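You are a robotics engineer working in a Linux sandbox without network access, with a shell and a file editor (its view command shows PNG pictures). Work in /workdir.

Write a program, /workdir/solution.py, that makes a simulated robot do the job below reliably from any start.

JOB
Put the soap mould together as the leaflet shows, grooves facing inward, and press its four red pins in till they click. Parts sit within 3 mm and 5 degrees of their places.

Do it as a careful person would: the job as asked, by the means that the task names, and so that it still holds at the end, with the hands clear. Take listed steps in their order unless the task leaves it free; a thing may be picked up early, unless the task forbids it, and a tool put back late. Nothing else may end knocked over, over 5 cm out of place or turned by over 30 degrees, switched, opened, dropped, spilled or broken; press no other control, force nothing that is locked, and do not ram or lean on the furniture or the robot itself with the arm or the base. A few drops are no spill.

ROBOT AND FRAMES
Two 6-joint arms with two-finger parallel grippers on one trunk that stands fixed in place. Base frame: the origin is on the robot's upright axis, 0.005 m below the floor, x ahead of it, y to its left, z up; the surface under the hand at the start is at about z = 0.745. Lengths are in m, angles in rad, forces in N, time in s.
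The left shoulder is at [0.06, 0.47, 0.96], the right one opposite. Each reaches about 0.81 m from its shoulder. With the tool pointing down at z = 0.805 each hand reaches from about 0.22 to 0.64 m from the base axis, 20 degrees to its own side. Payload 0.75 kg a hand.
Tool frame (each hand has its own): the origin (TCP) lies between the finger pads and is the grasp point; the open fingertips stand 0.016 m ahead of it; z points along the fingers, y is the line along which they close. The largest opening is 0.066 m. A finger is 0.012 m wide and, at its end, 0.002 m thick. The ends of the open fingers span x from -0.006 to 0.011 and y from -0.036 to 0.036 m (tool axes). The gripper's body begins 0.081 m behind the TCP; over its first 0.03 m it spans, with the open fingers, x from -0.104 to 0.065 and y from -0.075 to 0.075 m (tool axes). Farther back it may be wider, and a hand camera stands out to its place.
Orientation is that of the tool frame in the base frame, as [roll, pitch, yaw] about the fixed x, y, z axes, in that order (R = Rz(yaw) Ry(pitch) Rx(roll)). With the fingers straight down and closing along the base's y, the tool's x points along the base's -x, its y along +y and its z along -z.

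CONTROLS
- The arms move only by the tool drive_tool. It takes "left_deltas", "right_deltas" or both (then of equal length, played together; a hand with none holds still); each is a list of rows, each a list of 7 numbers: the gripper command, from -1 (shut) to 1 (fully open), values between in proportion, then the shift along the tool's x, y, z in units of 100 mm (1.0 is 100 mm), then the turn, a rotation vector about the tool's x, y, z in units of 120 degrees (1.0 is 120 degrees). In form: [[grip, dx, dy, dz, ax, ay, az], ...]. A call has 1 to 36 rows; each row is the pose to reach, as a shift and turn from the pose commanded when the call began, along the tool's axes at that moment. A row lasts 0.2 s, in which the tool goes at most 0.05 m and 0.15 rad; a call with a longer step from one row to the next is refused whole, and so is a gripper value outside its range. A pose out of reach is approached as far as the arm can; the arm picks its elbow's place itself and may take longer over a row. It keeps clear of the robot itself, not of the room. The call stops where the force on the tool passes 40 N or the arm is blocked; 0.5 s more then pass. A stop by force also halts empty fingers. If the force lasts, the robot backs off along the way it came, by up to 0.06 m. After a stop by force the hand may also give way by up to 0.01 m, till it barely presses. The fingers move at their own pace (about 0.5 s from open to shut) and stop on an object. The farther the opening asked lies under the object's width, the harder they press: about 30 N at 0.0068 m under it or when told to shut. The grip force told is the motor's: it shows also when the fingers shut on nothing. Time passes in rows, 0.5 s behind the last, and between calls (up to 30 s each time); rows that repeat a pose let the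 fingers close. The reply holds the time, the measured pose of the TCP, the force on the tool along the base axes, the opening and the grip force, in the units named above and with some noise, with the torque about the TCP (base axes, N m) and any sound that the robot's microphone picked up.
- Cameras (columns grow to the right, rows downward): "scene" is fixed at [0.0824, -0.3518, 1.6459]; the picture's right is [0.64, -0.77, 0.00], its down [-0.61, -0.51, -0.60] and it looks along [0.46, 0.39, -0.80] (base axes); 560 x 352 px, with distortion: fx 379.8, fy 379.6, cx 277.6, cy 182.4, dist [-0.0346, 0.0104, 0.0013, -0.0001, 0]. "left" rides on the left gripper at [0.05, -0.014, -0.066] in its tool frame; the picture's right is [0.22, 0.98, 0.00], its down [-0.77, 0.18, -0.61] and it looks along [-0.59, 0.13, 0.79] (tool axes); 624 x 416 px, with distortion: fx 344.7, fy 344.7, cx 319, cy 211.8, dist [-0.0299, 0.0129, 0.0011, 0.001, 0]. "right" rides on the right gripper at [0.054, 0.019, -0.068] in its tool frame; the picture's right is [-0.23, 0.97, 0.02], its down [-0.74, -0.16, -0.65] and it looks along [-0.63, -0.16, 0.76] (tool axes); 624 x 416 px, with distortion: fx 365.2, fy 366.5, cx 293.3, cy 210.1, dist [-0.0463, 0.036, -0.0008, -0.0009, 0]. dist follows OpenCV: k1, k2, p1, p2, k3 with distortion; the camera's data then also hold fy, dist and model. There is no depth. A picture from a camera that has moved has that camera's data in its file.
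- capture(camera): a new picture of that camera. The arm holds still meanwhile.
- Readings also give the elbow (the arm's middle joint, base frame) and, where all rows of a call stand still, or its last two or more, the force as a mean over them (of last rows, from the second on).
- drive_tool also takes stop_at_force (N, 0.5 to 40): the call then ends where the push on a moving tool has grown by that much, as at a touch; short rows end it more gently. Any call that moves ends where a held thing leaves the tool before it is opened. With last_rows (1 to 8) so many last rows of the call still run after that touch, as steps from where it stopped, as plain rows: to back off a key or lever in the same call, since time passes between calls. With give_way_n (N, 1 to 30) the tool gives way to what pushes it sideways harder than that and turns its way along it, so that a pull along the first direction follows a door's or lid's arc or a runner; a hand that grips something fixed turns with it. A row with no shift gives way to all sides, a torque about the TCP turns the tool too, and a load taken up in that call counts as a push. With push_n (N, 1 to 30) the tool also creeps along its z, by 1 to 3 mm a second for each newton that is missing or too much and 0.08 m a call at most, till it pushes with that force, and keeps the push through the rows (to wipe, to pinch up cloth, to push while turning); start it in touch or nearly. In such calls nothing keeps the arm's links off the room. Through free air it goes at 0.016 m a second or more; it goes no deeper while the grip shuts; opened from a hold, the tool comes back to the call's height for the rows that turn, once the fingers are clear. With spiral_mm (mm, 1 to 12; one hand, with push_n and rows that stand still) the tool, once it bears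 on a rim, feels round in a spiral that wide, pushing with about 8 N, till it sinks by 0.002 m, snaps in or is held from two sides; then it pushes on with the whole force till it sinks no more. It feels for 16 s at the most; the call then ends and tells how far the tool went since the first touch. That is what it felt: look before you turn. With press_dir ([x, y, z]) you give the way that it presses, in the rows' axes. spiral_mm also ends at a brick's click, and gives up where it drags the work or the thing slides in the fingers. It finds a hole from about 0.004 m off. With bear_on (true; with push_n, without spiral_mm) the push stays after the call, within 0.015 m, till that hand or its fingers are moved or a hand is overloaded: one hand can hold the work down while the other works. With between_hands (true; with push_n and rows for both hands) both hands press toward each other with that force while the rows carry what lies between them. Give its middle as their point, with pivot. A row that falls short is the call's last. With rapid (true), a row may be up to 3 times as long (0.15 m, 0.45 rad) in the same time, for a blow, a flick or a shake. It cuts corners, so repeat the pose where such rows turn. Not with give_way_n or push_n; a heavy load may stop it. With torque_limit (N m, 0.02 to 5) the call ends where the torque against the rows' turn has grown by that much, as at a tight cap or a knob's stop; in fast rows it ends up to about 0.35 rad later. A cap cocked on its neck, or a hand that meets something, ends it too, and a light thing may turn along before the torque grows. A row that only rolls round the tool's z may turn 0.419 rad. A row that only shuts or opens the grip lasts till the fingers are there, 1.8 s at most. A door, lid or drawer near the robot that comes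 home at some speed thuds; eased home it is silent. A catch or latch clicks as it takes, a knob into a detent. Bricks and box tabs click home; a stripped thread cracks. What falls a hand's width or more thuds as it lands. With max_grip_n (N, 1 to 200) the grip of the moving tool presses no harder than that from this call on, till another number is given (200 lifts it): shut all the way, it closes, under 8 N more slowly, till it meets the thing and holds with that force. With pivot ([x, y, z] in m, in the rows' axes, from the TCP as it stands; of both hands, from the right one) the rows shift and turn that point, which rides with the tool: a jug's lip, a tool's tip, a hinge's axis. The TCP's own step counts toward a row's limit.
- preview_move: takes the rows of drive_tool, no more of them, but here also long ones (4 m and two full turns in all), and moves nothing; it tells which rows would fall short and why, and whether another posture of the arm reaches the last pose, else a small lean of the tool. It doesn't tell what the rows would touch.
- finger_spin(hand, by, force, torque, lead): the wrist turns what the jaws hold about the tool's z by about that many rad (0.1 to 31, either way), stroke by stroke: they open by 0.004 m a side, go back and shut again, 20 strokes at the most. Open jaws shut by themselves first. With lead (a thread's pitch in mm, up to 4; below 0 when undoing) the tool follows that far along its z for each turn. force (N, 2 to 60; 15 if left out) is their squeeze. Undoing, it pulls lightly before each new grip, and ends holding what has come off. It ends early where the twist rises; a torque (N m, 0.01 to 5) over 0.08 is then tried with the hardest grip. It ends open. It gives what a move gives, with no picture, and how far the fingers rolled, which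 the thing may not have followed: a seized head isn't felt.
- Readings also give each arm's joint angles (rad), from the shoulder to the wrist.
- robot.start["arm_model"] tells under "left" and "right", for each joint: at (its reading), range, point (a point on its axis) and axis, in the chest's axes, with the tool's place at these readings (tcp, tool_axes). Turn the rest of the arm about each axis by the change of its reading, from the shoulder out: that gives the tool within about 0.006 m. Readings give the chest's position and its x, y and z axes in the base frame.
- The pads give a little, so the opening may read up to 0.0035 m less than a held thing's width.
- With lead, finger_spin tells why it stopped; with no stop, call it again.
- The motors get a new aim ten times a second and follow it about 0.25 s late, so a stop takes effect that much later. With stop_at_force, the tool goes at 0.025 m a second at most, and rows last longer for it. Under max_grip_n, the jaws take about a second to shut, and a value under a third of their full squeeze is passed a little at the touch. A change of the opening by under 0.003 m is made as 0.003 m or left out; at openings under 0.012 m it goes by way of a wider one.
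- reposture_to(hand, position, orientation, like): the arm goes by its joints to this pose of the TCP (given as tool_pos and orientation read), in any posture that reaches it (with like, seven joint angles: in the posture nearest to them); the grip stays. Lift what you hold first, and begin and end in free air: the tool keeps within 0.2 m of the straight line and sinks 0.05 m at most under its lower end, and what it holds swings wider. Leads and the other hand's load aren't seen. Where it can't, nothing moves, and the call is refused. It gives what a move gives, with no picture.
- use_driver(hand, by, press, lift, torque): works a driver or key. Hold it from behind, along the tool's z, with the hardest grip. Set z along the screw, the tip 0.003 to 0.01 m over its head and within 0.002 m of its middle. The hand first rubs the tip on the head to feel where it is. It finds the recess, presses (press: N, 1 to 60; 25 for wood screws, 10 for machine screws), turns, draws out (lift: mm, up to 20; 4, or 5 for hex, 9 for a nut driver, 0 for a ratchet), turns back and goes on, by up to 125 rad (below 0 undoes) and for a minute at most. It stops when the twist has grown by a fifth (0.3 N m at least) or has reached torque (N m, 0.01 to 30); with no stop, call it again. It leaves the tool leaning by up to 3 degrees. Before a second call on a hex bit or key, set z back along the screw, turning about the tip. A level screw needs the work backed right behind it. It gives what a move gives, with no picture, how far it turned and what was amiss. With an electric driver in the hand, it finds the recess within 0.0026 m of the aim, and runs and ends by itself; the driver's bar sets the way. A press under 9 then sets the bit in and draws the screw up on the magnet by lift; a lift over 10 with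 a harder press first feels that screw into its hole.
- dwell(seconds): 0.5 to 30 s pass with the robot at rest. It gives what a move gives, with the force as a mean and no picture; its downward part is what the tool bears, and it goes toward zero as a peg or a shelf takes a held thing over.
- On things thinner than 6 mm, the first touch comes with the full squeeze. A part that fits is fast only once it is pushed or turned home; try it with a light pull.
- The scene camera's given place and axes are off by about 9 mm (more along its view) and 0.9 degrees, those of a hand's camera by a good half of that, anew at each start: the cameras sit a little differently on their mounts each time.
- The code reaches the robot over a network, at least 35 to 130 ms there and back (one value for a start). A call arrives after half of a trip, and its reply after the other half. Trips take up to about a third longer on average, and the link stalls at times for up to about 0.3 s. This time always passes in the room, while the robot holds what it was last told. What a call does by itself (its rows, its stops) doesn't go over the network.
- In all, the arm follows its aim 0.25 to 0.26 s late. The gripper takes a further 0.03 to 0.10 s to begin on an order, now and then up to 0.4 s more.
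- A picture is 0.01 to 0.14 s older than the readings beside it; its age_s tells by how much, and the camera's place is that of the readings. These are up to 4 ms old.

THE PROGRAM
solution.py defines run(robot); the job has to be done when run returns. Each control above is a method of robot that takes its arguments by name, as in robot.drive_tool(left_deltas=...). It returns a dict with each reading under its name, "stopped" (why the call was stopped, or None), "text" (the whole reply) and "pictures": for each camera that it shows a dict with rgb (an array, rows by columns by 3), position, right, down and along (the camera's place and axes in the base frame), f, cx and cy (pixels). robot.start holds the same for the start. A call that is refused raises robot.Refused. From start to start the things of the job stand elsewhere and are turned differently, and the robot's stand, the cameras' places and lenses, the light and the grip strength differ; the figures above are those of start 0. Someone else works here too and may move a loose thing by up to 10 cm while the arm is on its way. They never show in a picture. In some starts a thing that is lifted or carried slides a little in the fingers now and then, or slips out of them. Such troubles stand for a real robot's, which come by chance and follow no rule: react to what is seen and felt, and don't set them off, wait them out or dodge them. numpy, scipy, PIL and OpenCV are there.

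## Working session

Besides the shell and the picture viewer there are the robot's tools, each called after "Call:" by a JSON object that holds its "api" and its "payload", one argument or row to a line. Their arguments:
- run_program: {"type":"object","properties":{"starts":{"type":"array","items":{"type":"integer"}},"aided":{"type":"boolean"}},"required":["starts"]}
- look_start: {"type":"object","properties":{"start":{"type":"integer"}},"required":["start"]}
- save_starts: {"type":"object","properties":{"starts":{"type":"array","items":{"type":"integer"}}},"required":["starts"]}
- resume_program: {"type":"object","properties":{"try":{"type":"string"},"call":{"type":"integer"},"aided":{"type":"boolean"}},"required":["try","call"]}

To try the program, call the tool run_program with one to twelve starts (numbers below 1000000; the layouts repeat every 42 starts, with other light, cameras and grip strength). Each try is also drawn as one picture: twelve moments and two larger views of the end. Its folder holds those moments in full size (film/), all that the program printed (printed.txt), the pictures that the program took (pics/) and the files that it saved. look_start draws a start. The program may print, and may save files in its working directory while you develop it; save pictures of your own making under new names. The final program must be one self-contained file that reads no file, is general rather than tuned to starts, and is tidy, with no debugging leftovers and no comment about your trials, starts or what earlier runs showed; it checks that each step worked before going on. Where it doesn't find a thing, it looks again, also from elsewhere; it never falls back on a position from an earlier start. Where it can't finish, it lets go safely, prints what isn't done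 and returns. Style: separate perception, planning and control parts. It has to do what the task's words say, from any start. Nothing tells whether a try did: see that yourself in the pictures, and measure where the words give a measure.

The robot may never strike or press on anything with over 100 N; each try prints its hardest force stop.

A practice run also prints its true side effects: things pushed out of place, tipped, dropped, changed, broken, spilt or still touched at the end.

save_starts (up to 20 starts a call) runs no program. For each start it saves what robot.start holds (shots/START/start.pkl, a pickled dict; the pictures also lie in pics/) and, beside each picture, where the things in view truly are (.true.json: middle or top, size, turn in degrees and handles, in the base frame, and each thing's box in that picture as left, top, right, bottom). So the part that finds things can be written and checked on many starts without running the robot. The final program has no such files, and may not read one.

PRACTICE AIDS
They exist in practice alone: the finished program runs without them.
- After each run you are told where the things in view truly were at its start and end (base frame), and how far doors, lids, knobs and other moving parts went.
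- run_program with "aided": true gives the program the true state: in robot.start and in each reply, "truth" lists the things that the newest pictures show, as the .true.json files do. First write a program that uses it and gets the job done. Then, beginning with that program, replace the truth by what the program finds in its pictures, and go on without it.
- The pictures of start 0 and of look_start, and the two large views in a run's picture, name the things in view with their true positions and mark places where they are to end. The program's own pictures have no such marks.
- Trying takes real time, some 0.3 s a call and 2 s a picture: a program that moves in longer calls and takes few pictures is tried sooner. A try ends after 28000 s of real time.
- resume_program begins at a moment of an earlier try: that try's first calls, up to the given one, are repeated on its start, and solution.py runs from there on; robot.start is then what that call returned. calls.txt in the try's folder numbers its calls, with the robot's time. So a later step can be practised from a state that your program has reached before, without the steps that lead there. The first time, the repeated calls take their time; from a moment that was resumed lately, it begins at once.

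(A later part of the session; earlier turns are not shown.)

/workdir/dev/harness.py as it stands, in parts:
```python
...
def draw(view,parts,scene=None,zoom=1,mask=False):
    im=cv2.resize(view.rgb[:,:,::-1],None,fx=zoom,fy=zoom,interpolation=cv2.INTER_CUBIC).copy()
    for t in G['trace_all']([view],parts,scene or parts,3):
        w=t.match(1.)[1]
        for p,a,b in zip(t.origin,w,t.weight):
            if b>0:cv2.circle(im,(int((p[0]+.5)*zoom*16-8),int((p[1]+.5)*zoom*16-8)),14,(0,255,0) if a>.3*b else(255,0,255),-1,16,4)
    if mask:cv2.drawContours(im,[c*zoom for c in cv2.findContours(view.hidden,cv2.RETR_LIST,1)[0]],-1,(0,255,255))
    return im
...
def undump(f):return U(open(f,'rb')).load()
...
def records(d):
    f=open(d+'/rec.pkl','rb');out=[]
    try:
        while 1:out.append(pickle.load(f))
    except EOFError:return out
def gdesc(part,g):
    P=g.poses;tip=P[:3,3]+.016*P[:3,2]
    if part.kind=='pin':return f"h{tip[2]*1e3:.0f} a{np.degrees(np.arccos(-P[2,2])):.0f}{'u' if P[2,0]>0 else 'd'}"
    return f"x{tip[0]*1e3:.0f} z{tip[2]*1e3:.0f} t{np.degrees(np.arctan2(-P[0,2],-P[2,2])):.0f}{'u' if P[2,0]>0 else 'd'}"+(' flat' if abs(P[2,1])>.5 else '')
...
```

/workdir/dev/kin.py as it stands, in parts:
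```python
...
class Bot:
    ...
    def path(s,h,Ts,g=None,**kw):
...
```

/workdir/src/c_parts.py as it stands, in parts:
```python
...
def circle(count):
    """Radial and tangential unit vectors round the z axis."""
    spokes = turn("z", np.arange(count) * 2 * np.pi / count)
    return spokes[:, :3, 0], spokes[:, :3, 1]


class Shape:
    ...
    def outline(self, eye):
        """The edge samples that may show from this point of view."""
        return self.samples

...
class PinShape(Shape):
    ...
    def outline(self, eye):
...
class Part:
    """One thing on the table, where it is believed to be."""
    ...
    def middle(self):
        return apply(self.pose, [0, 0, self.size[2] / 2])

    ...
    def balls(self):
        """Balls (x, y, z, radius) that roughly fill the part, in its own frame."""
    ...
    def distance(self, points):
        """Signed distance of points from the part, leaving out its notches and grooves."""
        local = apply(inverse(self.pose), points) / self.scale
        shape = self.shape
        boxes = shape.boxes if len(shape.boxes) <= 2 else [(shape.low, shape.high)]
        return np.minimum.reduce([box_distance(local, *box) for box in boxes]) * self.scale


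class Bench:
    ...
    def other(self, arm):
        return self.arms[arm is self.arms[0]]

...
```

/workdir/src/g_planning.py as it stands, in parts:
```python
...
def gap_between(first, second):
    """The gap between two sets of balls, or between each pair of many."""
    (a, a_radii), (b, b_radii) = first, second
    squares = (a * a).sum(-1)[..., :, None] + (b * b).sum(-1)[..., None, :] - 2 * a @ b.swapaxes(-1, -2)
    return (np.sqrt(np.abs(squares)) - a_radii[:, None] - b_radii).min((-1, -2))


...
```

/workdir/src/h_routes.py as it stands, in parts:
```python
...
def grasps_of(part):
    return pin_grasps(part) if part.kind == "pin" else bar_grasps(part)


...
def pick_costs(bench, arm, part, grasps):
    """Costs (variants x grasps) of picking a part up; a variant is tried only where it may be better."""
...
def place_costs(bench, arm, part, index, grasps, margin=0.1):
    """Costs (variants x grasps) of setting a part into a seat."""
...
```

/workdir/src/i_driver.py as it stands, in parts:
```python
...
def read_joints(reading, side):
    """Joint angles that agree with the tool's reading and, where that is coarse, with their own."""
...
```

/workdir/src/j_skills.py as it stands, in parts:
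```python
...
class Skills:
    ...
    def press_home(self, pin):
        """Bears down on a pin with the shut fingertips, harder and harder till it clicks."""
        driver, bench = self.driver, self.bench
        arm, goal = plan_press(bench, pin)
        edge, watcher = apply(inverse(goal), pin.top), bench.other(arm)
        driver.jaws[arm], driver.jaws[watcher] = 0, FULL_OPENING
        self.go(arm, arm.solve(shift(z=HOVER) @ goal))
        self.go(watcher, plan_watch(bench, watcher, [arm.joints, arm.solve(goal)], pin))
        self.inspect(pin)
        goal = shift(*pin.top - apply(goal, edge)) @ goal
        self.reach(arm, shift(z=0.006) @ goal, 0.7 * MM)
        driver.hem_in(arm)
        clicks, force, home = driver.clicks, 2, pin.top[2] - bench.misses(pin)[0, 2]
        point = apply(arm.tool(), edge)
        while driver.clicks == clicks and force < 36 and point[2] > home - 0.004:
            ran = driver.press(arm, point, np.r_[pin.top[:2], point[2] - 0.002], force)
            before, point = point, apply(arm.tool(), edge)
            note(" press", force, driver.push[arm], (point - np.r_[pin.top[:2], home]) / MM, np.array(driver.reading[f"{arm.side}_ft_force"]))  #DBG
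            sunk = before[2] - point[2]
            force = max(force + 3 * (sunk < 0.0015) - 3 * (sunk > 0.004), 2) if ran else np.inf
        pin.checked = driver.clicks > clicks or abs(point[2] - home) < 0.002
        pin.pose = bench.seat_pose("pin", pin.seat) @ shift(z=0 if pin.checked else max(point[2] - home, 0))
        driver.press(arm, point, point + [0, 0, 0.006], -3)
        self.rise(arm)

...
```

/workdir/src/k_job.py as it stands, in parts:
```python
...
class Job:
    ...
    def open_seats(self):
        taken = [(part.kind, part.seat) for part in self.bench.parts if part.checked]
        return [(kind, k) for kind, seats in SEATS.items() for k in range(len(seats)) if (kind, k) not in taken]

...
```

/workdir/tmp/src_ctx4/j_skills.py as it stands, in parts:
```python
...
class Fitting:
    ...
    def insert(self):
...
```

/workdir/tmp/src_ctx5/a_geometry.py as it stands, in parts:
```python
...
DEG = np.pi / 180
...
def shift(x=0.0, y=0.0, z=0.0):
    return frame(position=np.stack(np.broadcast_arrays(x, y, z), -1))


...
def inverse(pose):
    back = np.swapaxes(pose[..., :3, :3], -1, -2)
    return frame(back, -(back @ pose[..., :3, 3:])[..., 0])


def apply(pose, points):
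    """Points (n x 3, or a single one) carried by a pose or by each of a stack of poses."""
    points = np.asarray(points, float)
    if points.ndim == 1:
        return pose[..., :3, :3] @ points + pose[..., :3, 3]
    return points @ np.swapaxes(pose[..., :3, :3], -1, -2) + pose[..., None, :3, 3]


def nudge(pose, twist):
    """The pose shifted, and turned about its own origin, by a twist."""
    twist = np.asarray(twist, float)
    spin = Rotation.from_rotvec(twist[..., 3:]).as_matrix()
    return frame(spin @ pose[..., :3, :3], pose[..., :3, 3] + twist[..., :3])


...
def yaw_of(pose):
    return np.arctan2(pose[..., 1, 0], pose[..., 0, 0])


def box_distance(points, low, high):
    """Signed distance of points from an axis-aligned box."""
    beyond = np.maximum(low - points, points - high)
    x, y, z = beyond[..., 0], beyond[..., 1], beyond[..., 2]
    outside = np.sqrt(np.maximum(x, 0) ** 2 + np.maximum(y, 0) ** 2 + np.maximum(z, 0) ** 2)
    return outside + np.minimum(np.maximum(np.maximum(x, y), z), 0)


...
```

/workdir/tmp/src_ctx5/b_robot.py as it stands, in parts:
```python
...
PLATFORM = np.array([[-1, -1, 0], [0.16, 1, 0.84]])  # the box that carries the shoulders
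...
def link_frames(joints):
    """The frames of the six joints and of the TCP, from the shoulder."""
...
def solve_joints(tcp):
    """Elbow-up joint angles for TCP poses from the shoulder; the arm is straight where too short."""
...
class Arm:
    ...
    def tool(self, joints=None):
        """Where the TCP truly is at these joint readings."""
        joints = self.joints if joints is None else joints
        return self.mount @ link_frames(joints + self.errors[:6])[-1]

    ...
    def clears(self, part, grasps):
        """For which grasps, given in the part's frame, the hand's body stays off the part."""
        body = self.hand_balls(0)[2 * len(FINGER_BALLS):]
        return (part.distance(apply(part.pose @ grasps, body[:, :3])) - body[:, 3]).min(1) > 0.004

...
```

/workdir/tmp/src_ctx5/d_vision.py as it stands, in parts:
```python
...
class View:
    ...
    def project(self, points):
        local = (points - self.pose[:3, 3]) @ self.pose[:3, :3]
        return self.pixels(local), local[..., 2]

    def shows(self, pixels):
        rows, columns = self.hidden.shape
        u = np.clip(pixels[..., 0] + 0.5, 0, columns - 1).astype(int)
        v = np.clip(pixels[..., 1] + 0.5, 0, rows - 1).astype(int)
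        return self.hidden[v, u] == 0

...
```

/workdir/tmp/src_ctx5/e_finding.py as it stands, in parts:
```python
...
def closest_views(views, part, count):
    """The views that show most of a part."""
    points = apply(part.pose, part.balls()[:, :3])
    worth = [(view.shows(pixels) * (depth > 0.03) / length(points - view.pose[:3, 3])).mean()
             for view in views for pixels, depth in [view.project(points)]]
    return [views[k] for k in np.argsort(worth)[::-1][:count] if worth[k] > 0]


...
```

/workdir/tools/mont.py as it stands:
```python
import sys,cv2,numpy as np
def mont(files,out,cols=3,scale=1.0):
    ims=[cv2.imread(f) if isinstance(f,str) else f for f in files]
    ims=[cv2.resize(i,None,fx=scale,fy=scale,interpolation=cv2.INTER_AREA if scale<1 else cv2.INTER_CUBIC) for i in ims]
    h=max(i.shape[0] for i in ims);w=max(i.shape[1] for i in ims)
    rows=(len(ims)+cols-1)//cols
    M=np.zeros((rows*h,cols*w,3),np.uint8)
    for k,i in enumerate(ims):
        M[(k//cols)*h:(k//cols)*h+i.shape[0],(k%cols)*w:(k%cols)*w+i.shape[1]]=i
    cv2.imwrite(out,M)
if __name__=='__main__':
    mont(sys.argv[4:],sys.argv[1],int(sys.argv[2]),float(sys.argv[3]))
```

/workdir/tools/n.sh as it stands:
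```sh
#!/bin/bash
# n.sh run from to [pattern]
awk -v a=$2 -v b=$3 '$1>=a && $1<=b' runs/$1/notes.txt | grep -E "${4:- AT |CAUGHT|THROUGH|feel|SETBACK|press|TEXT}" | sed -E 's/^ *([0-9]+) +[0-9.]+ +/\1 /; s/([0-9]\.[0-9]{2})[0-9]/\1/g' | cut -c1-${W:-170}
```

```bash
cd /workdir; W=150 tools/n.sh 022_start10 488 1900 "ROUTE|CAUGHT|THROUGH|SETBACK|press|TEXT|PLACED|END|CRASH"
```

```text
488 ROUTE 0.3 pin>2 L h60 a48d
507 THROUGH pin 2 (51.7, 'short wall') attempt 0
520 PLACED pin 2 True 0.65 [-0.4 -0.4 8.5 0.4 -0.7 8.5]
525 PLACED pin 2 True 0.72 [-0.5 0.1 8.2 -0.0 -0.6 8.2]
527 press 2 -0.43 [-0.4 0.9 12.5] [1.3 -0.3 2.4]
528 press 2 0.17 [-0.4 0.7 10.4] [0.8 0.1 2.9]
529 press 2 3.87 [0.4 -0.1 9.2] [0.1 0.1 6.7]
530 press 5 4.74 [-0.4 0.4 6.0] [3.0 -2.5 8.3]
531 press 5 7.20 [-0.1 0.5 4.9] [1.4 -0.2 10.2]
532 TEXT None ['heard: snap']
532 press 8 7.50 [-0.7 0.9 1.9] [1.3 -2.1 10.7]
534 ROUTE 5.6 pin>3 L h23 a100u > R h57 a25u
542 ROUTE 4.3 pin>3 L h22 a100u > R h57 a25u
557 ROUTE 0.1 pin>3 R h56 a25u
575 THROUGH pin 3 (51.7, 'short wall') attempt 0
586 PLACED pin 3 True 0.69 [-0.9 0.0 26.1 -0.9 0.4 26.1]
591 PLACED pin 3 True 0.67 [-0.5 0.0 25.5 -0.9 0.2 25.5]
596 press 2 0.52 [1.1 -0.1 26.0] [6.0 -9.0 5.2]
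597 press 2 6.16 [1.1 0.1 24.9] [3.5 -6.0 10.0]
598 press 5 8.52 [0.8 0.5 24.3] [5.1 -5.5 12.5]
599 press 8 11.47 [0.4 1.2 23.8] [3.8 -5.7 15.4]
600 press 11 8.94 [-1.2 2.1 18.5] [4.9 -7.6 13.1]
601 press 8 11.35 [-1.1 1.8 17.7] [-2.8 3.7 12.6]
602 press 11 9.42 [-0.6 1.6 13.3] [3.7 -6.6 13.3]
603 press 8 10.81 [-0.6 1.5 13.2] [-1.6 2.7 12.3]
604 press 11 10.82 [-0.4 1.3 10.3] [3.1 -5.8 14.4]
605 press 11 10.70 [0.0 1.1 7.9] [3.7 -5.2 14.3]
606 press 11 13.21 [0.3 0.8 7.8] [3.3 -4.6 16.7]
607 press 14 14.87 [0.5 0.7 7.7] [4.9 -7.3 18.9]
608 TEXT None ['heard: snap']
608 press 17 14.08 [0.1 0.8 2.0] [6.6 -9.7 18.3]
610 ROUTE 6.8 pin>1 L h21 a72d > R h58 a40d
618 ROUTE 5.7 pin>1 L h21 a72d > R h58 a40d
631 ROUTE 0.6 pin>1 R h56 a39d
659 THROUGH pin 1 (51.7, 'short wall') attempt 0
672 PLACED pin 1 True 0.71 [0.0 0.1 8.7 0.3 0.3 8.7]
677 PLACED pin 1 True 0.73 [0.1 0.3 8.4 0.2 0.6 8.4]
679 press 2 1.41 [0.3 0.1 10.7] [3.6 -4.6 4.6]
680 press 2 4.45 [0.9 -0.6 10.4] [4.7 -4.7 7.7]
681 press 5 6.37 [0.8 0.2 7.4] [4.2 -5.1 9.5]
682 press 5 7.19 [0.3 0.7 5.8] [2.4 -1.7 10.0]
683 press 5 6.90 [0.4 0.5 5.8] [2.0 -1.0 9.6]
684 TEXT None ['heard: snap']
684 press 8 8.16 [0.2 1.0 2.8] [5.2 -5.7 11.4]
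686 ROUTE 12.0 pin>0 L h59 a60d
692 TEXT stopped in row 4 (left hand): the force on the tool passed its limit at 43 N (the readings are from after the stop); the commanded pose is no
692 SETBACK the left hand met something
753 ROUTE 11.8 pin>0 L h59 a60d
759 SETBACK the left hand met something
814 TEXT stopped in row 2 (right hand): the force on the tool passed its limit at 40 N (the readings are from after the stop); the commanded pose is n
814 SETBACK the right arm was stopped on its way
814 END cpu 50.22 real 451.87
```

```bash
cd /workdir && export OPENBLAS_NUM_THREADS=1; W=200 tools/n.sh 022_start10 686 693 "."; W=200 tools/n.sh 022_start10 753 760 ".";  W=200 tools/n.sh 022_start10 806 815 "."; ls runs/022_start10 | tail -22 | tr '\n' ' '; ls runs/022_start10/pics | wc -l; cat dev/show.py; python dev/show.py runs/022_start10 690
```

```text
686 CHECKPOINT step7
686 ROUTE 12.0 pin>0 L h59 a60d
688 follow block 1 0.62 [-0.1 0.4 0.0 0.1 0.1 -1.8]
688 follow pin 1 0.53 [0.2 1.4 -0.1 0.6 0.8 -15.5]
690 follow block 1 0.62 [-0.0 0.0 0.1 0.1 0.2 0.4]
690 follow pin 1 0.59 [0.1 -0.0 -0.1 0.2 0.3 0.9]
691 settle [-0.2 0.9 -0.3 -0.2 0.9 -0.3] -0.72
692 TEXT stopped in row 4 (left hand): the force on the tool passed its limit at 43 N (the readings are from after the stop); the commanded pose is now the measured one ['stopped in row 4 (left hand):
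692 SETBACK the left hand met something
692 CHECKPOINT setback
753 guesses long divider [71.8 69.6 8.1 6.7 6.4 6.0 4.7 4.5 2.5 2.1 1.5]
753 guesses short divider [57.9 56.5 52.9 48.8 47.9 45.8 44.6 44.5 43.3 43.1 38.9 38.3]
753 guesses block [81.5 33.8 25.1 25.0 24.6 24.4 24.4 24.3 24.1 19.6 19.3 17.5]
753 guesses pin [63.2 60.8 57.0 1.2 -4.1 -4.4]
753 ROUTE 11.8 pin>0 L h59 a60d
755 follow block 1 0.56 [-0.2 -0.1 -0.0 0.0 0.2 1.2]
755 follow pin 1 0.55 [0.0 0.1 -0.0 -0.2 -0.2 -0.4]
757 follow block 1 0.61 [-0.1 0.2 0.0 0.2 0.2 -0.5]
757 follow pin 1 0.61 [0.1 0.5 0.0 -0.2 -0.3 -3.4]
758 settle [-0.4 0.4 0.9 -0.4 0.5 0.9] -0.28
759 SETBACK the left hand met something
759 CHECKPOINT setback
814 TEXT stopped in row 2 (right hand): the force on the tool passed its limit at 40 N (the readings are from after the stop); the commanded pose is now the measured one ['stopped in row 2 (right hand
814 SETBACK the right arm was stopped on its way
814 CHECKPOINT setback
814 END cpu 50.22 real 451.87
k_0586_placed.pkl k_0591_placed.pkl k_0612_part.pkl k_0614_part.pkl k_0624_hold.pkl k_0635_watch.pkl k_0638_watch.pkl k_0645_watch.pkl k_0651_watch.pkl k_0655_watch.pkl k_0659_watch.pkl k_0672_placed.pkl k_0677_placed.pkl k_0688_part.pkl k_0690_part.pkl k_0755_part.pkl k_0757_part.pkl notes.txt pics printed.txt rec.pkl solution.py 220
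"""show.py run call... [raw] : draws kept views"""
from load import *
d=sys.argv[1];ims=[]
zoom=int(os.environ.get('Z',1))
for c in sys.argv[2:]:
    if not c.isdigit():continue
    f=glob.glob(f'{d}/k_{int(c):04d}_*')[0];views,part,parts=undump(f)[:3]
    for v in views:
        im=draw(v,[] if 'raw' in sys.argv else parts if 'all' in sys.argv else [part],parts,zoom)
        if zoom>1:
            u,w=(v.project(part.middle)[0]*zoom).astype(int);u=np.clip(u-312,0,im.shape[1]-624);w=np.clip(w-208,0,im.shape[0]-416);im=im[w:w+416,u:u+624]
        ims.append(im)
mont(ims,'/workdir/tmp/a.png',2,1.0)
```

View /workdir/tmp/a.png

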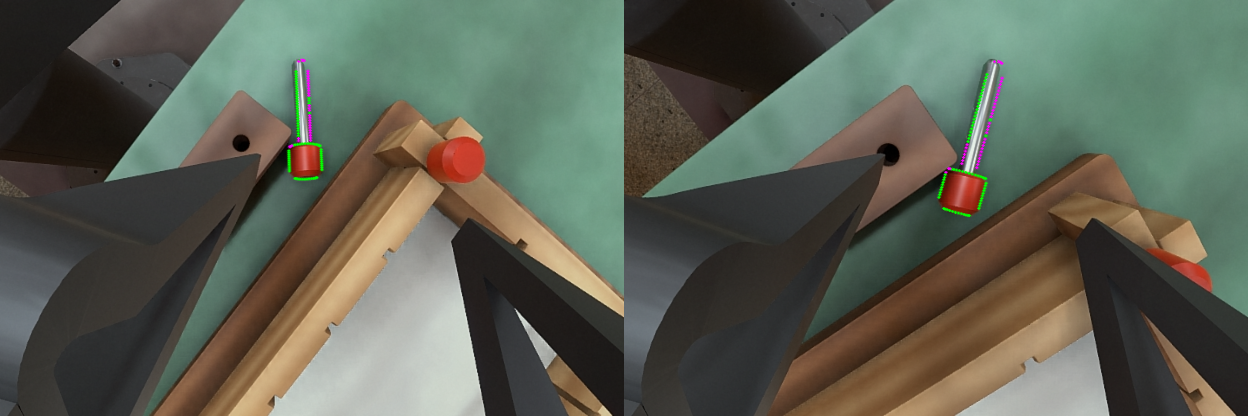

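```bash
cd /workdir && export OPENBLAS_NUM_THREADS=1; cat > dev/stop.py <<'EOF'
"""stop.py run call: what was near when a call stopped"""
from load import *
np.set_printoptions(precision=2,suppress=True,linewidth=200)
d=sys.argv[1];call=int(sys.argv[2])
cks=sorted(glob.glob(d+'/ck_*.pkl'),key=lambda f:abs(int(f.split('ck_')[1][:4])-call))
job=undump(cks[0]);bench=job.bench;print(cks[0])
R=[r for r in records(d) if r[1]!='capture' and r[0]<=call][-2:]
for c,n,kw,r in R:
    print(c,[(k,len(v)) for k,v in kw.items() if 'deltas' in k],r['stopped'])
    for arm in bench.arms:arm.joints=read_joints(r,arm.side)
    for arm in bench.arms:
        C,rad=arm.balls(loaded=True)
        gaps={p.kind+str(k):(p.distance(C)-rad).min() for k,p in enumerate(bench.resting)}
        gaps['table']=(C[:,2]-rad).min()-bench.table;gaps['platform']=(box_distance(C,*PLATFORM)-rad).min();gaps['other']=gap_between((C,rad),bench.other(arm).balls())
        print('  ',arm.side,arm.joints,arm.tool()[:3,3],r[f'{arm.side}_ft_force'],{k:round(v*1e3) for k,v in gaps.items() if v<.06})
    if c==call:
        for k,v in kw.items():
            if 'deltas' in k:
                T=link_frames(read_joints(R[0][3],k[:-7]))[-1]
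                print(solve_joints(T@nudge(np.eye(4),np.array(v)[:,1:]*np.repeat([.1,120*DEG],3)))[:int(os.environ.get('N',4))])
EOF
python dev/stop.py runs/022_start10 814; N=10 python dev/stop.py runs/021_start10 789;  python dev/stop.py runs/020_start4 103
```

```text
runs/022_start10/ck_0814_setback.pkl
812 [('right_deltas', 8)] None
   left [ 0.01 -0.4   2.15 -0.01  1.29  0.03] [0.31 0.47 1.01] [4.8, -0.3, 1.9] {}
   right [-0.26  0.01  1.77  0.34  1.2   1.1 ] [ 0.46 -0.51  1.01] [-24.9, 23.4, -0.3] {}
814 [('right_deltas', 9)] stopped in row 2 (right hand): the force on the tool passed its limit at 40 N (the readings are from after the stop); the commanded pose is now the measured one
   left [ 0.01 -0.4   2.16 -0.01  1.28  0.03] [0.31 0.47 1.01] [3.4, 0.2, 1.3] {}
   right [-0.26  0.03  1.75  0.35  1.2   1.09] [ 0.46 -0.51  1.01] [7.5, -1.5, 3.2] {}
[[-0.24  0.09  1.66  0.34  1.24  1.  ]
 [-0.23  0.16  1.56  0.34  1.27  0.91]
 [-0.21  0.24  1.45  0.34  1.31  0.81]
 [-0.19  0.31  1.35  0.34  1.35  0.72]]
runs/021_start10/ck_0789_setback.pkl
787 [('right_deltas', 11)] None
   left [ 0.01 -0.4   2.15 -0.01  1.3   0.03] [0.31 0.47 1.01] [5.5, 0.2, 1.3] {}
   right [0.31 0.15 1.66 0.23 1.65 1.32] [ 0.36 -0.33  0.99] [1.6, 0.7, 2.9] {}
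789 [('right_deltas', 9)] stopped in row 9 (right hand): the force on the tool passed its limit at 42 N (the readings are from after the stop); the commanded pose is now the measured one
   left [ 0.01 -0.4   2.15 -0.01  1.3   0.03] [0.31 0.47 1.01] [2.3, 0.1, 0.5] {}
   right [-0.2   0.39  1.24  0.36  1.67  0.97] [ 0.5  -0.49  1.01] [10.1, -1.2, 1.9] {}
[[ 0.21  0.19  1.59  0.24  1.65  1.26]
 [ 0.12  0.23  1.53  0.26  1.65  1.2 ]
 [ 0.03  0.26  1.46  0.27  1.65  1.15]
 [-0.05  0.3   1.4   0.29  1.65  1.09]
 [-0.13  0.33  1.34  0.3   1.65  1.04]
 [-0.22  0.36  1.28  0.32  1.65  0.99]
 [-0.29  0.39  1.22  0.33  1.64  0.94]
 [-0.37  0.42  1.16  0.34  1.64  0.89]
 [-0.37  0.42  1.16  0.34  1.64  0.89]]
runs/020_start4/ck_0103_setback.pkl
102 [('left_deltas', 5)] None
   left [-0.83  0.63  0.9   0.01  1.68 -1.34] [0.41 0.08 0.98] [-6.8, 7.7, -3.3] {'other': -13}
   right [ 1.25  0.5   1.51 -0.75  0.69  1.22] [0.33 0.04 0.92] [-2.8, -4.5, 0.8] {'other': -13}
103 [('right_deltas', 33)] stopped in row 8 (right hand): the arm was blocked; the commanded pose is now the measured one
   left [-0.84  0.63  0.88  0.01  1.65 -1.35] [0.41 0.07 0.99] [3.5, -4.2, 0.3] {'other': 30}
   right [ 1.16  0.26  1.66 -0.56  0.69  0.9 ] [ 0.34 -0.02  0.98] [-3.9, -4.9, 1.6] {'other': -2}
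[[ 1.26  0.43  1.52 -0.75  0.69  1.22]
 [ 1.22  0.38  1.54 -0.73  0.7   1.19]
 [ 1.16  0.34  1.57 -0.69  0.7   1.12]
 [ 1.1   0.3   1.6  -0.66  0.71  1.06]]
```

```bash
cd /workdir && export OPENBLAS_NUM_THREADS=1; ls runs/022_start10/pics/*right.png | tail -5; python tools/mont.py tmp/a.png 3 0.7 $(ls runs/022_start10/pics/*right.png | tail -7 | sed -n '1,3p;5,7p')
```

```text
runs/022_start10/pics/842_right.png
runs/022_start10/pics/861_right.png
runs/022_start10/pics/863_right.png
runs/022_start10/pics/865_right.png
runs/022_start10/pics/867_right.png
```

View /workdir/tmp/a.png

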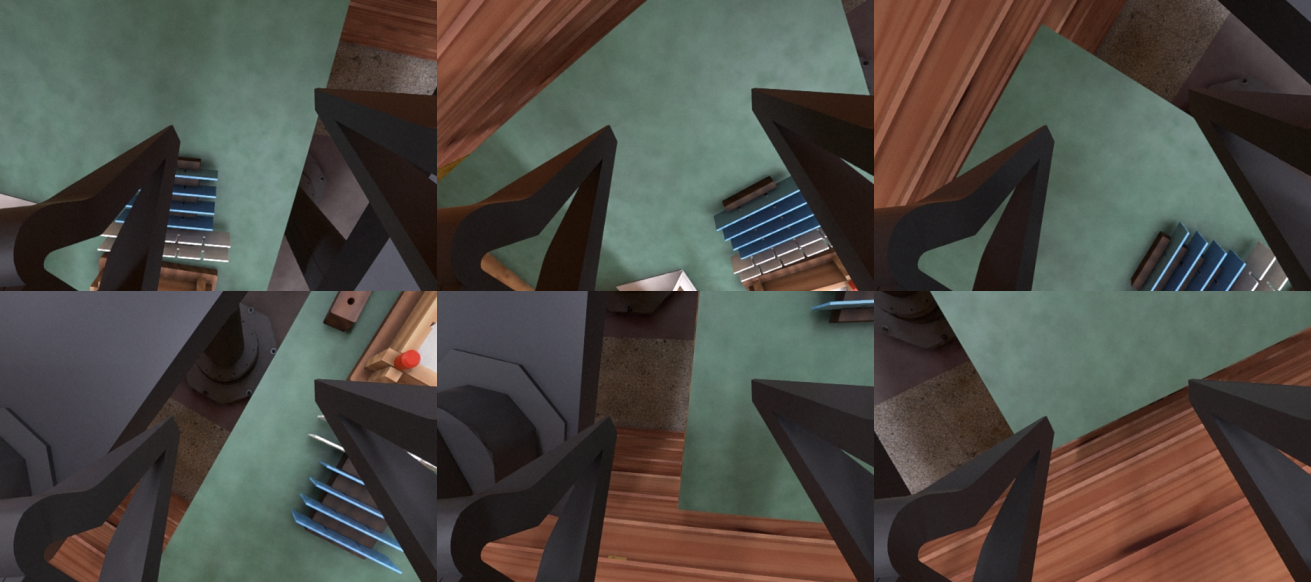

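```bash
cd /workdir && export OPENBLAS_NUM_THREADS=1; sed -n '/^WORKSPACE/,/^def find_base/p;/^def find_outline/,/^def closest_views/p' src/e_finding.py; cat > tmp/o.py <<'EOF'
import sys;sys.path.insert(0,'dev')
from load import *
ims=[]
for f in sorted(glob.glob('runs/020_*/ck_*survey.pkl')):
    job=undump(f);b=job.bench
    X,Y=np.meshgrid(np.linspace(1.1,-.1,240),np.linspace(1.0,-1.0,400),indexing='ij')
    P=np.c_[X.ravel(),Y.ravel(),np.full(X.size,b.table)];acc=np.zeros((X.size,3));n=np.zeros(X.size)
    for v in job.survey+job.cal:
        px=v.project(P)[0] if isinstance(v.project(P),tuple) else v.project(P)
        ok=v.shows(px)&(apply(inverse(v.pose),P)[:,2]>.05)
        acc[ok]+=v.rgb[px[ok,1].astype(int),px[ok,0].astype(int)];n[ok]+=1
    im=(acc/np.maximum(n,1)[:,None]).reshape(240,400,3)[...,::-1].astype(np.uint8).copy()
    to=lambda p:np.c_[(1-p[:,1])*200,(1.1-p[:,0])*200].astype(np.int32)
    cv2.polylines(im,[to(b.outline.reshape(-1,2))],True,(0,0,255))
    for p in to(np.array([[.06,.47],[.06,-.47]])):cv2.circle(im,tuple(map(int,p)),4,(0,255,255),-1)
    cv2.putText(im,f.split('/')[1],(3,235),0,.5,(255,255,255));ims.append(im)
mont(ims,'tmp/a.png',3,1.0)
EOF
python tmp/o.py
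```

```text
WORKSPACE = np.array([[0.16, -0.72], [0.86, 0.72]])  # the part of the table that the arms can reach


class TopView:
    """A level plane laid out as a grid, with x along its rows."""

    def __init__(self, height, step, area=WORKSPACE):
        self.height, self.step, self.corner = height, step, area[0]
        xs, ys = (np.arange(low, high, step) for low, high in area.T)
        self.points = grid(xs, ys, [height]).reshape(len(xs), len(ys), 3).swapaxes(0, 1)

    def layers(self, views, image_of):
        """Each view's image laid on the plane, and where it shows the plane at all."""
        for view in views:
            pixels = view.project(self.points)[0].astype(np.float32)
            yield cv2.remap(image_of(view), pixels, None, cv2.INTER_LINEAR), view.shows(pixels)

    def blend(self, views, image_of, doubt=1e-3):
        total, count = 0, doubt
        for layer, shows in self.layers(views, image_of):
            shows = shows.reshape(shows.shape + (1,) * (layer.ndim - 2))
            total, count = total + layer * shows, count + shows
        return (total / count).astype(np.float32)

    def likeness(self, views, material):
        return self.blend(views, lambda view: view.likeness(material), doubt=0.3)

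    def on_table(self, bench):
        inside = np.zeros(self.points.shape[:2], np.uint8)
        cv2.fillConvexPoly(inside, np.int32((bench.outline - self.corner) / self.step), 1)
        return cv2.dilate(inside, np.ones((int(0.03 / self.step),) * 2)) > 0

    def vacant(self, bench):
        """Where the plane lies outside the things that are known."""
        known = [part for part in bench.resting if part.kind != "holder"]
        return np.all([part.distance(self.points) > 0.002 for part in known], 0)

    def scan(self, layer, template, yaws, count=1, spacing=0.01):
        """The best (score, pose) pairs for a template, which scores means of the layer over boxes."""
        rows, columns = layer.shape[:2]
        finds = []
        for yaw in yaws:
            spin = turn("z", -yaw)[:2, :2]
            corners = grid((0, columns), (0, rows)) @ spin.T
            start, size = corners.min(0), np.ptp(corners, axis=0).astype(int)
            turned = cv2.warpAffine(layer, np.c_[spin, -start], tuple(size))

            def mean(size_x, size_y, x=0.0, y=0.0):
                box = tuple(int(side / self.step / 2) * 2 + 1 for side in (size_x, size_y))
                return np.roll(cv2.blur(turned, box), (-round(y / self.step), -round(x / self.step)), (0, 1))

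            score = template(mean)
            for _ in range(min(count, 6)):
                _, best, _, (u, v) = cv2.minMaxLoc(score)
                x, y = ((u, v) + start) @ spin * self.step + self.corner
                finds.append((best, shift(x, y, self.height) @ turn("z", yaw)))
                along, across = int(0.1 / self.step), int(spacing / self.step)
                score[max(v - across, 0):v + across + 1, max(u - along, 0):u + along] = -np.inf
        kept = []
        for score, pose in sorted(finds, key=lambda find: -find[0]):
            apart = (inverse(other) @ pose for _, other in kept)
            if len(kept) < count and not any(abs(d[0, 3]) < 0.1 and abs(d[1, 3]) < spacing
                                             and abs(d[1, 0]) < 0.25 for d in apart):
                kept.append((score, pose))
        return kept


def find_base(views, table):
def find_outline(views, table):
    """The outline of the mat that covers the table."""
    top = TopView(table, 0.005, WORKSPACE + [[-0.1, 0], [0.1, 0]])
    mat = cv2.morphologyEx(np.uint8(top.likeness(views, "mat") > 0.5), cv2.MORPH_OPEN, np.ones((5, 5)))
    patches = cv2.connectedComponents(cv2.dilate(mat, np.ones((7, 7))))[1] * mat
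    large = np.bincount(patches.ravel())[patches] > 1500
    return cv2.convexHull(top.points[(mat > 0) & large][:, :2].astype(np.float32))


def find_leaflet(views, bench):
    """The leaflet, by its foot: a long line behind the base with white beyond it and none before."""
    def template(mean):
        return np.minimum(*[mean(0.18, 0.02, x, 0.012) - mean(0.18, 0.02, x, -0.012) for x in (-0.1, 0.1)])

    top = TopView(bench.table, 0.005, WORKSPACE + [[0.3, 0], [0.1, 0]])
    layer = top.likeness(views, "white") * (bench.base.distance(top.points) > 0.005)
    score, pose = top.scan(layer, template, np.arange(-130, -49, 2.5) * DEG)[0]
    note("leaflet", score)  #DBG
    foot = pose if score > 0.15 else bench.base.pose @ shift(y=0.14)
    return Part("leaflet", foot @ turn("x", -LEAFLET_LEAN) @ shift(y=LEAFLET[1] / 2 * MM), 1.0)


def closest_views(views, part, count):
```

View /workdir/tmp/a.png

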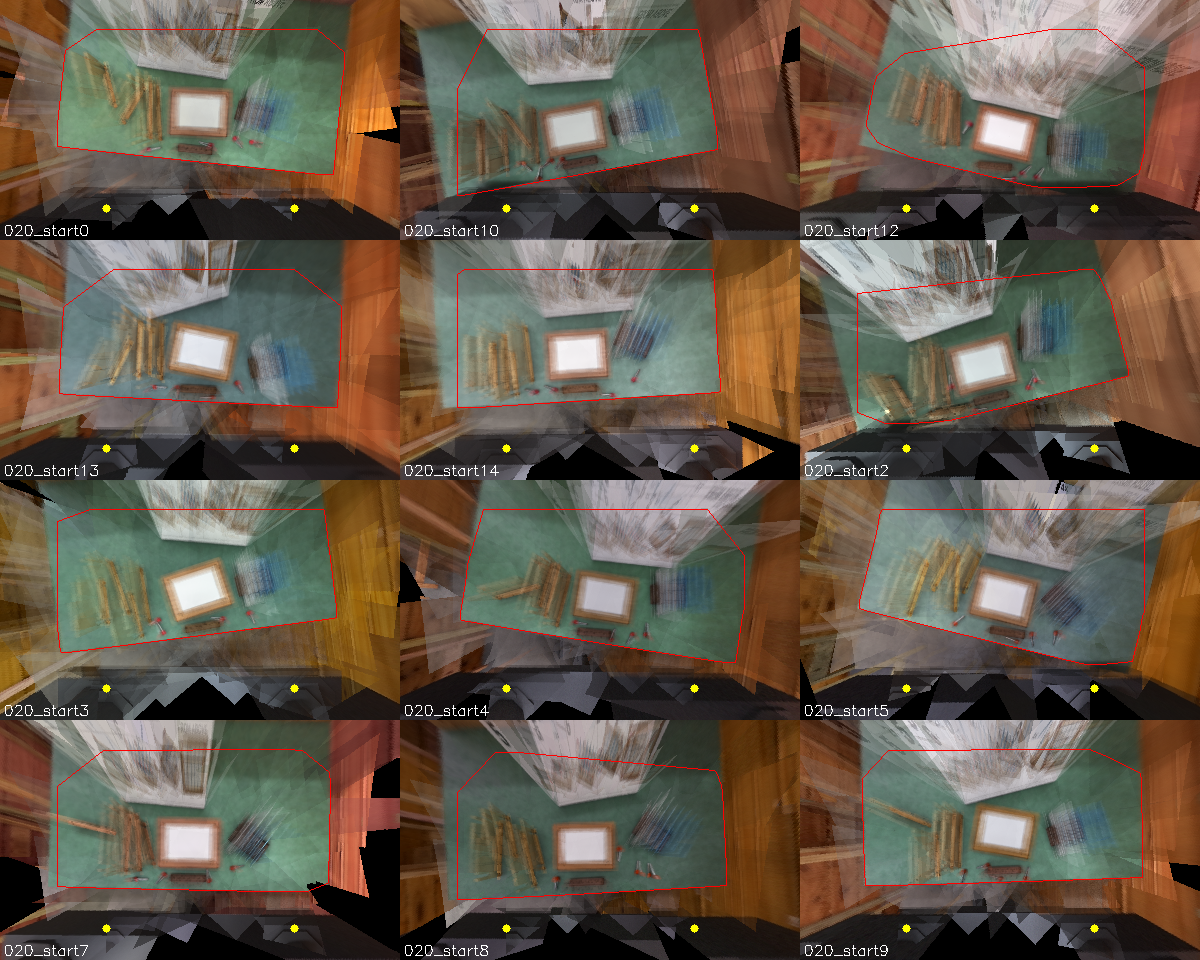

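```bash
cd /workdir && sed -n '/^ELBOW_ROOM/,/^def viewpoints/p' src/g_planning.py; sed -n '75,125p' src/b_robot.py; sed -n '/^def lacking/,$p' src/e_finding.py;  sed -n '/^def keep_best/,/^def part_spread/p' src/e_finding.py
```

```text
ELBOW_ROOM = 0.025  # kept from everything in free air
JOINT_PACE = np.array([1.6, 1.6, 1.3, 1.0, 1.0, 1.0])  # relative time that a radian takes


def travel(start, goal):
    return length((goal - start) * JOINT_PACE)


def gap_between(first, second):
    """The gap between two sets of balls, or between each pair of many."""
    (a, a_radii), (b, b_radii) = first, second
    squares = (a * a).sum(-1)[..., :, None] + (b * b).sum(-1)[..., None, :] - 2 * a @ b.swapaxes(-1, -2)
    return (np.sqrt(np.abs(squares)) - a_radii[:, None] - b_radii).min((-1, -2))


def room(bench, arm, joints):
    """The free room round an arm and its load in each of these postures."""
    balls = arm.balls(joints, loaded=True)
    aloft = (balls[0][..., 2] - balls[1]).min(-1) - bench.table - WALL_HEIGHT * MM  # over things unknown
    apart = gap_between(balls, bench.other(arm).balls(loaded=True))
    return np.minimum.reduce([bench.clearance(*balls), aloft, apart])


def joint_path(corners, step):
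    legs = [np.linspace(a, b, int(travel(a, b) / step) + 2)[1:] for a, b in zip(corners, corners[1:])]
    return np.vstack([corners[0], *legs])


def plan_transit(bench, arm, goal):
    """Postures by way of which the arm gets to the goal without touching anything, or None."""
    start, lift = arm.joints, np.array([0, -1, 0, 0, 0, 0])
    ends, vias = room(bench, arm, np.array([start, goal])), [[]]
    for amount in (0.08, 0.16, 0.3, 0.5):
        first, last = start + amount * lift, goal + amount * lift
        vias += [[first], [last], [(first + last) / 2], [first, last]]
        for waist in (start[0], goal[0], 0):
            vias.append([first, np.r_[waist, REST[1:3], (start + goal)[3:] / 2], last])
    scatter = np.random.default_rng(0).normal(size=(40, 6)) * [0.3, 0.3, 0.3, 0.6, 0.4, 0.6]
    vias += [[start + 0.1 * lift, (start + goal) / 2 + 0.3 * lift + s, goal + 0.1 * lift] for s in scatter]
    first, last = arm.solve(arm.tool(np.array([start, goal])) @ shift(z=-0.07))
    vias += [[first], [last], [first, last]] + [[first, REST + 1.5 * s, last] for s in scatter]
    ways = [np.array([start, *(np.clip(q, JOINT_LOW, JOINT_HIGH) for q in via), goal]) for via in vias]
    for way in sorted(ways, key=lambda way: travel(way[:-1], way[1:]).sum()):
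        path = joint_path(way, 0.06)
        needed = np.minimum(ends[0] + 0.03 * travel(start, path), ends[1] + 0.03 * travel(path, goal))
        if (room(bench, arm, path) > np.minimum(needed, ELBOW_ROOM) - 0.003).all():
            return way
    return None


def viewpoints(arm, target, distances, slants):
        self.load, self.hold = None, np.eye(4)  # the part in the hand, and its pose from the TCP
        self.set_errors(np.zeros(len(ERROR_SPREAD)))

    def set_errors(self, errors):
        self.errors = errors
        self.mount = nudge(shift(*SHOULDER[self.side]), np.r_[errors[6:11], 0])
        self.eye = nudge(self.nominal_eye, errors[11:])

    def tool(self, joints=None):
        """Where the TCP truly is at these joint readings."""
        joints = self.joints if joints is None else joints
        return self.mount @ link_frames(joints + self.errors[:6])[-1]

    def camera(self, joints=None):
        return self.tool(joints) @ self.eye

    def solve(self, tool):
        return solve_joints(inverse(self.mount) @ tool) - self.errors[:6]

    def jacobian(self, point):
        """The twist (6 x 6, about a point) that each joint gives in the present posture."""
        links = self.mount @ np.array(link_frames(self.joints + self.errors[:6])[:6])
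        axes = links[range(6), :3, [2, 1, 1, 2, 1, 2]]
        return np.c_[np.cross(axes, point - links[:, :3, 3]), axes].T

    def hand_balls(self, opening):
        """Balls (x, y, z, radius) round the hand, in the tool's frame; the fingers' come first."""
        fingers = FINGER_BALLS + [0, opening / 2, 0, 0]
        camera = np.r_[apply(self.eye, [0, 0, -0.012]), 0.016]
        return np.vstack([fingers, fingers * [1, -1, 1, 1], camera, HAND_BALLS])

    def clears(self, part, grasps):
        """For which grasps, given in the part's frame, the hand's body stays off the part."""
        body = self.hand_balls(0)[2 * len(FINGER_BALLS):]
        return (part.distance(apply(part.pose @ grasps, body[:, :3])) - body[:, 3]).min(1) > 0.004

    def balls(self, joints=None, opening=None, loaded=False):
        """Centres and radii of coarse balls round the whole arm, in one posture or in many."""
        joints = self.joints if joints is None else joints
        hand = self.hand_balls(self.opening if opening is None else opening)
        if loaded and self.load:
            load = self.load.balls()
            hand = np.r_[hand, np.c_[apply(self.hold, load[:, :3]), load[:, 3]]]
        links = link_frames(joints + self.errors[:6])
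        forearm = np.outer(np.linspace(0, 0.85 * FOREARM, 7), [0, 0, 1])
        centres = np.concatenate([apply(self.mount @ links[-1], hand[:, :3]),
                                  apply(self.mount @ links[2], forearm)], -2)
        return centres, np.r_[hand[:, 3], [0.045] * len(forearm)]
def lacking(bench, kind):
    return len(SEATS.get(kind, [None])) - sum(part.kind == kind for part in bench.parts)


def find_stock(views, bench):
    """Finds all the loose things anew: first those that stand as they should, then any that lie."""
    bench.parts = [part for part in bench.parts if part not in bench.loose]
    bars = [kind for kind in SEATS if kind != "pin"]
    for kind in bars:
        floor = HOLDER_FLOOR * MM * ("divider" in kind)
        bench.parts += find_bars(views, bench, kind, lacking(bench, kind), floor)
    bench.parts += place_holder(views, bench) + find_bars(views, bench, "block", 1, rolls=(0, np.pi / 2))
    for kind, rolls in itertools.product(bars, [(np.pi / 2, -np.pi / 2), (np.pi,)]):
        bench.parts += find_bars(views, bench, kind, lacking(bench, kind), rolls=rolls)
    bench.parts += find_pins(views, bench, lacking(bench, "pin"))
def keep_best(guesses, known, count, least):
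    """The best of some (quality, part) guesses that leave room for each other and the known parts."""
    found = []
    note("guesses", guesses[0][1].kind if guesses else "", np.sort([q for q, _ in guesses])[::-1][:12] * 100)  #DBG
    for quality, part in sorted(guesses, key=lambda guess: -guess[0]):
        overlap = -0.4 * min(part.size.min(), 0.012)
        if quality > least and all(part.gap_to(other) > overlap for other in known + found
                                   if other.kind not in ("holder", "leaflet")):
            part.quality = quality
            found.append(part)
    return found[:count]


def find_bars(views, bench, kind, count, floor=0.0, rolls=(0,)):
    """Walls, dividers or the block, resting on a floor and rolled about their length by some angle."""
    if not count:
        return []
    scale, shape = bench.base.scale, SHAPES[kind]
    centring = shift(z=-shape.high[2] * scale / 2)
    size_x, size_y, size_z = np.abs(apply(turn("x", rolls[0]), shape.high - shape.low)) * scale

    def template(mean):
        flanks = [mean(size_x, 0.004, y=sign * (size_y / 2 + 0.004)) for sign in (-1, 1)]
        ends = [mean(0.016, size_y, x=sign * (size_x / 2 + 0.012)) for sign in (-1, 1)]
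        return mean(size_x, 0.8 * size_y) - 0.4 * sum(flanks) - 0.1 * sum(ends)

    top = TopView(bench.table + floor + size_z, 0.002)
    layer = top.likeness(views, list(COLOURS)[shape.materials[0]]) * top.vacant(bench)
    layer *= bench.base.distance(top.points - [0, 0, size_z - 0.004]) > 0.003
    layer[~top.on_table(bench)] = 0.8  # so that the table's border doesn't pass for a bar
    guesses = []
    for score, pose in top.scan(layer, template, np.arange(0, 180, 1.5) * DEG, count + 3):
        near = closest_views(views, Part(kind, pose @ centring @ centring, scale), 5)
        twists = sliding_twists(pose, span(0.016, 0.002), span(0.003, 0.001), span(1.2 * DEG, 0.4 * DEG))
        for slide in (0, -0.03, 0.03) if score > 0.15 and near else ():
            parts = [Part(kind, pose @ shift(slide, 0, -size_z / 2) @ turn("z", flip) @ turn("x", roll) @ centring, scale)
                     for roll in rolls for flip in ((0, np.pi) if "wall" in kind else (0,))]
            qualities = [try_pose(near, [part], bench.parts, part_spread(part), twists) for part in parts]
            guesses += zip(qualities, parts)
            if max(qualities) > 0.6:
                break
    return keep_best(guesses, bench.resting, count, 0.35)


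def part_spread(part):
```

```bash
cd /workdir && export OPENBLAS_NUM_THREADS=1; grep -h "SETBACK\|ROUTE" runs/020_start{4,5,2}/notes.txt | cut -c1-120; cat > dev/why.py <<'EOF'
from load import *
job=undump(sys.argv[1]);bench=job.bench;bench.setbacks=0
print('base',bench.base.pose[:3,3],yaw_of(bench.base.pose)/DEG)
seats=job.open_seats();kind=sys.argv[2] if len(sys.argv)>2 else seats[0][0]
parts=[p for p in bench.parts if p.kind==kind and p.seat is None]
for arm in bench.arms:
    for p in parts:
        g=grasps_of(p);g=g[arm.clears(p,g.poses)]
        c=pick_costs(bench,arm,p,g).min(0)+g.costs;k=c.argmin()
        print(arm.side,'pick',p.middle.round(3),round(yaw_of(p.pose)/DEG),p.pose[2,2].round(2),'held' if arm.load is p else '',np.isfinite(c).sum(),c[k].round(1),harness.gdesc(p,g[k]))
    for kk,i in seats:
        if kk==kind:
            c=place_costs(bench,arm,p,i,g).min(0)+g.costs;k=c.argmin();print(arm.side,'place',i,np.isfinite(c).sum(),c[k].round(1),harness.gdesc(p,g[k]))
EOF
for s in 4 5 2; do python dev/why.py $(ls runs/020_start$s/ck_*setback.pkl | sed -n "$([ $s = 4 ] && echo 2 || echo 1)p"); done
```

```text
  79  121.5 ROUTE 6.7 long wall>0 L x28 z20 t-0d > R x-56 z20 t-41d
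  88  150.8 ROUTE 6.4 long wall>0 L x28 z20 t1u > R x-56 z20 t-41d
 102  176.9 ROUTE 0.5 long wall>0 R x-54 z20 t-41d
 103  179.5 SETBACK the right arm was stopped on its way
 107  185.2 ROUTE 0.5 long wall>0 R x-54 z20 t-41d
 154  224.3 ROUTE 2.0 long wall>1 L x14 z20 t-15u
 163  240.7 ROUTE 0.4 long wall>1 L x13 z20 t-15u
 224  289.6 ROUTE 0.2 short wall>1 L x14 z20 t15u
 235  305.4 ROUTE 0.0 short wall>1 L x13 z20 t15u
 346  395.6 ROUTE inf 
 346  395.6 SETBACK no way to put in a short wall
 376  439.0 ROUTE inf 
 376  439.0 SETBACK no way to put in a short wall
 406  492.1 ROUTE inf 
 406  492.1 SETBACK no way to put in a short wall
 109  185.7 ROUTE 7.6 long wall>0 L x42 z22 t-15d > R x-70 z22 t-35u
 117  219.2 ROUTE 6.5 long wall>0 L x42 z23 t-16d > R x-70 z22 t-35u
 129  242.7 ROUTE 0.2 long wall>0 R x-69 z23 t-35u
 177  289.8 ROUTE inf 
 177  289.8 SETBACK no way to put in a long wall
 237  383.3 ROUTE inf 
 237  383.3 SETBACK no way to put in a long wall
 297  509.2 ROUTE 13.1 long wall>1 L x42 z22 t27d > R x0 z15 t155d > L x-42 z22 t-15u
 306  546.2 ROUTE 12.0 long wall>1 L x43 z20 t27d > R x0 z15 t-180u > L x-42 z22 t-15u
 317  576.3 ROUTE 6.1 long wall>1 R x0 z15 t-180u > L x-42 z22 t-27u
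 323  599.7 SETBACK the long wall cannot be made out in the right hand
  79  121.3 ROUTE 0.3 long wall>0 L x14 z22 t15u
  88  150.6 ROUTE 0.1 long wall>0 L x17 z23 t15u
 184  219.3 ROUTE 0.0 long wall>1 L x0 z22 t-0d
 192  232.3 ROUTE 0.0 long wall>1 L x0 z20 t0u
 236  273.5 ROUTE 0.1 short wall>1 L x14 z22 t-0d
 245  286.3 ROUTE 0.0 short wall>1 L x15 z22 t-0d
 321  339.0 ROUTE inf 
 321  339.0 SETBACK no way to put in a short wall
 381  438.6 ROUTE 11.0 short wall>0 L x70 z29 t-15d > R x-28 z29 t-41u
 389  465.3 ROUTE 7.2 short wall>0 L x70 z29 t-15d > R x-28 z29 t-41u
 402  493.0 ROUTE 0.4 short wall>0 R x-29 z29 t-41u
 479  558.9 ROUTE 0.3 pin>3 R h58 a40u
 490  584.0 ROUTE 0.2 pin>3 R h58 a40u
 910  852.5 SETBACK the pin does not go in
 915  862.5 SETBACK the mould is not to be found
 920  870.4 SETBACK the mould is not to be found
base [ 0.51 -0.02  0.74] -99.05643807096317
left pick [0.57 0.27 0.76] -16 1.0  205 0.0 x0 z20 t-0d
left place 0 0 inf x-70 z20 t-41d
right pick [0.57 0.27 0.76] -16 1.0  0 inf x-70 z20 t-41d
right place 0 162 0.0 x0 z20 t-0d
base [ 0.5  -0.02  0.74] -103.76064205883141
base [0.47 0.08 0.75] -76.0963233699745
left pick [0.33 0.48 0.77] -148 1.0  288 0.1 x0 z22 t-15u
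left place 0 0 inf x-70 z22 t-41d
right pick [0.33 0.48 0.77] -148 1.0  0 inf x-70 z22 t-41d
right place 0 93 0.3 x-14 z22 t-15dTraceback (most recent call last):
  File "/workdir/dev/why.py", line 13, in <module>
    c=place_costs(bench,arm,p,i,g).min(0)+g.costs;k=c.argmin();print(arm.side,'place',i,np.isfinite(c).sum(),c[k].round(1),harness.gdesc(p,g[k]))
                            ^
NameError: name 'p' is not defined. Did you mean: 'np'?
```

```bash
cd /workdir && export OPENBLAS_NUM_THREADS=1; grep guesses runs/020_start5/notes.txt | grep wall | head -4; cat dev/t_find.py; cat > tmp/s.py <<'EOF'
import sys;sys.path.insert(0,'dev')
from load import *
job=undump(glob.glob('runs/020_start5/ck_*survey.pkl')[0]);b=job.bench
for p in b.parts:
    if 'wall' in p.kind:print(p.kind,p.middle,yaw_of(p.pose)/DEG,p.quality)
for t in records('runs/020_start5')[0][3]['truth']:
    if 'wall' in t['name']:print(t['name'],t['centre'],t['yaw'],t['size'])
V=closest_views(job.survey,Part('long wall',shift(.555,.402,.76),1),4)
mont([draw(v,[p for p in b.parts if 'wall' in p.kind],b.parts) for v in V],'tmp/a.png',2,1.0)
EOF
python tmp/s.py
```

```text
  79  129.6 guesses long wall [11.1 11.0 7.9 7.5 7.4 7.4 7.2 7.0 7.0 6.2 5.9 5.8]
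  79  129.6 guesses short wall [25.2 24.8 24.4 21.9 21.5 20.0 11.7 11.6 9.9 9.2 8.9 8.7]
  79  129.6 guesses long wall [14.8 13.6 13.3 13.3 12.9 12.7 12.2 12.2 12.0 11.9 11.9 11.5]
  79  129.6 guesses long wall [14.5 14.3 13.0 11.1 11.0 10.6 9.7 9.5 9.1 9.1 9.0 8.1]
from load import *
ims=[];quiet()
for d,j in surveys():
    if len(sys.argv)>1 and d.split('start')[1] not in sys.argv[1:]:continue
    b=j.bench;V=j.survey;t0=time.time()
    b.outline=find_outline(V,b.table)
    if not any(p.kind=='leaflet' for p in b.parts):b.parts=[b.base,find_leaflet(j.cal+[j.scene],b)]
    find_stock(V,b);dump(j,d+'/found.pkl')
    T=true_parts(d,b.base);o=[]
    for p in b.parts[2:]:
        t=min([t for t in T if t.kind==p.kind],key=lambda t:length(t.c-p.middle))
        e=(yaw_of(p.pose)-yaw_of(t.pose))/DEG;m=360 if 'wall' in p.kind else 180
        e=(e+m/2)%m-m/2 if p.kind!='pin' else 0;dd=length(t.c-p.middle)*1e3;q=getattr(p,'quality',1)
        if dd>2.5 or abs(e)>1.5 or q<.45:o.append(f"{p.kind} {dd:.1f}/{e:.1f} q{q:.2f}")
    print(d[-12:],len(b.parts),f'{time.time()-t0:.0f}s',' | '.join(o),flush=True)
long wall [0.58 0.22 0.76] -3.0321923525941945 0.730526749020823
short wall [0.63 0.14 0.76] 156.3838857687157 0.7893478923249123
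short wall [0.64 0.28 0.76] 152.3669577599096 0.7175761322415583
long mould wall [0.555, 0.402, 0.763] 161.0 [0.277, 0.016, 0.043]
short mould wall [0.631, 0.137, 0.763] 156.0 [0.212, 0.016, 0.043]
long mould wall [0.581, 0.212, 0.763] -3.0 [0.277, 0.016, 0.043]
short mould wall [0.64, 0.28, 0.763] 152.0 [0.212, 0.016, 0.043]
```

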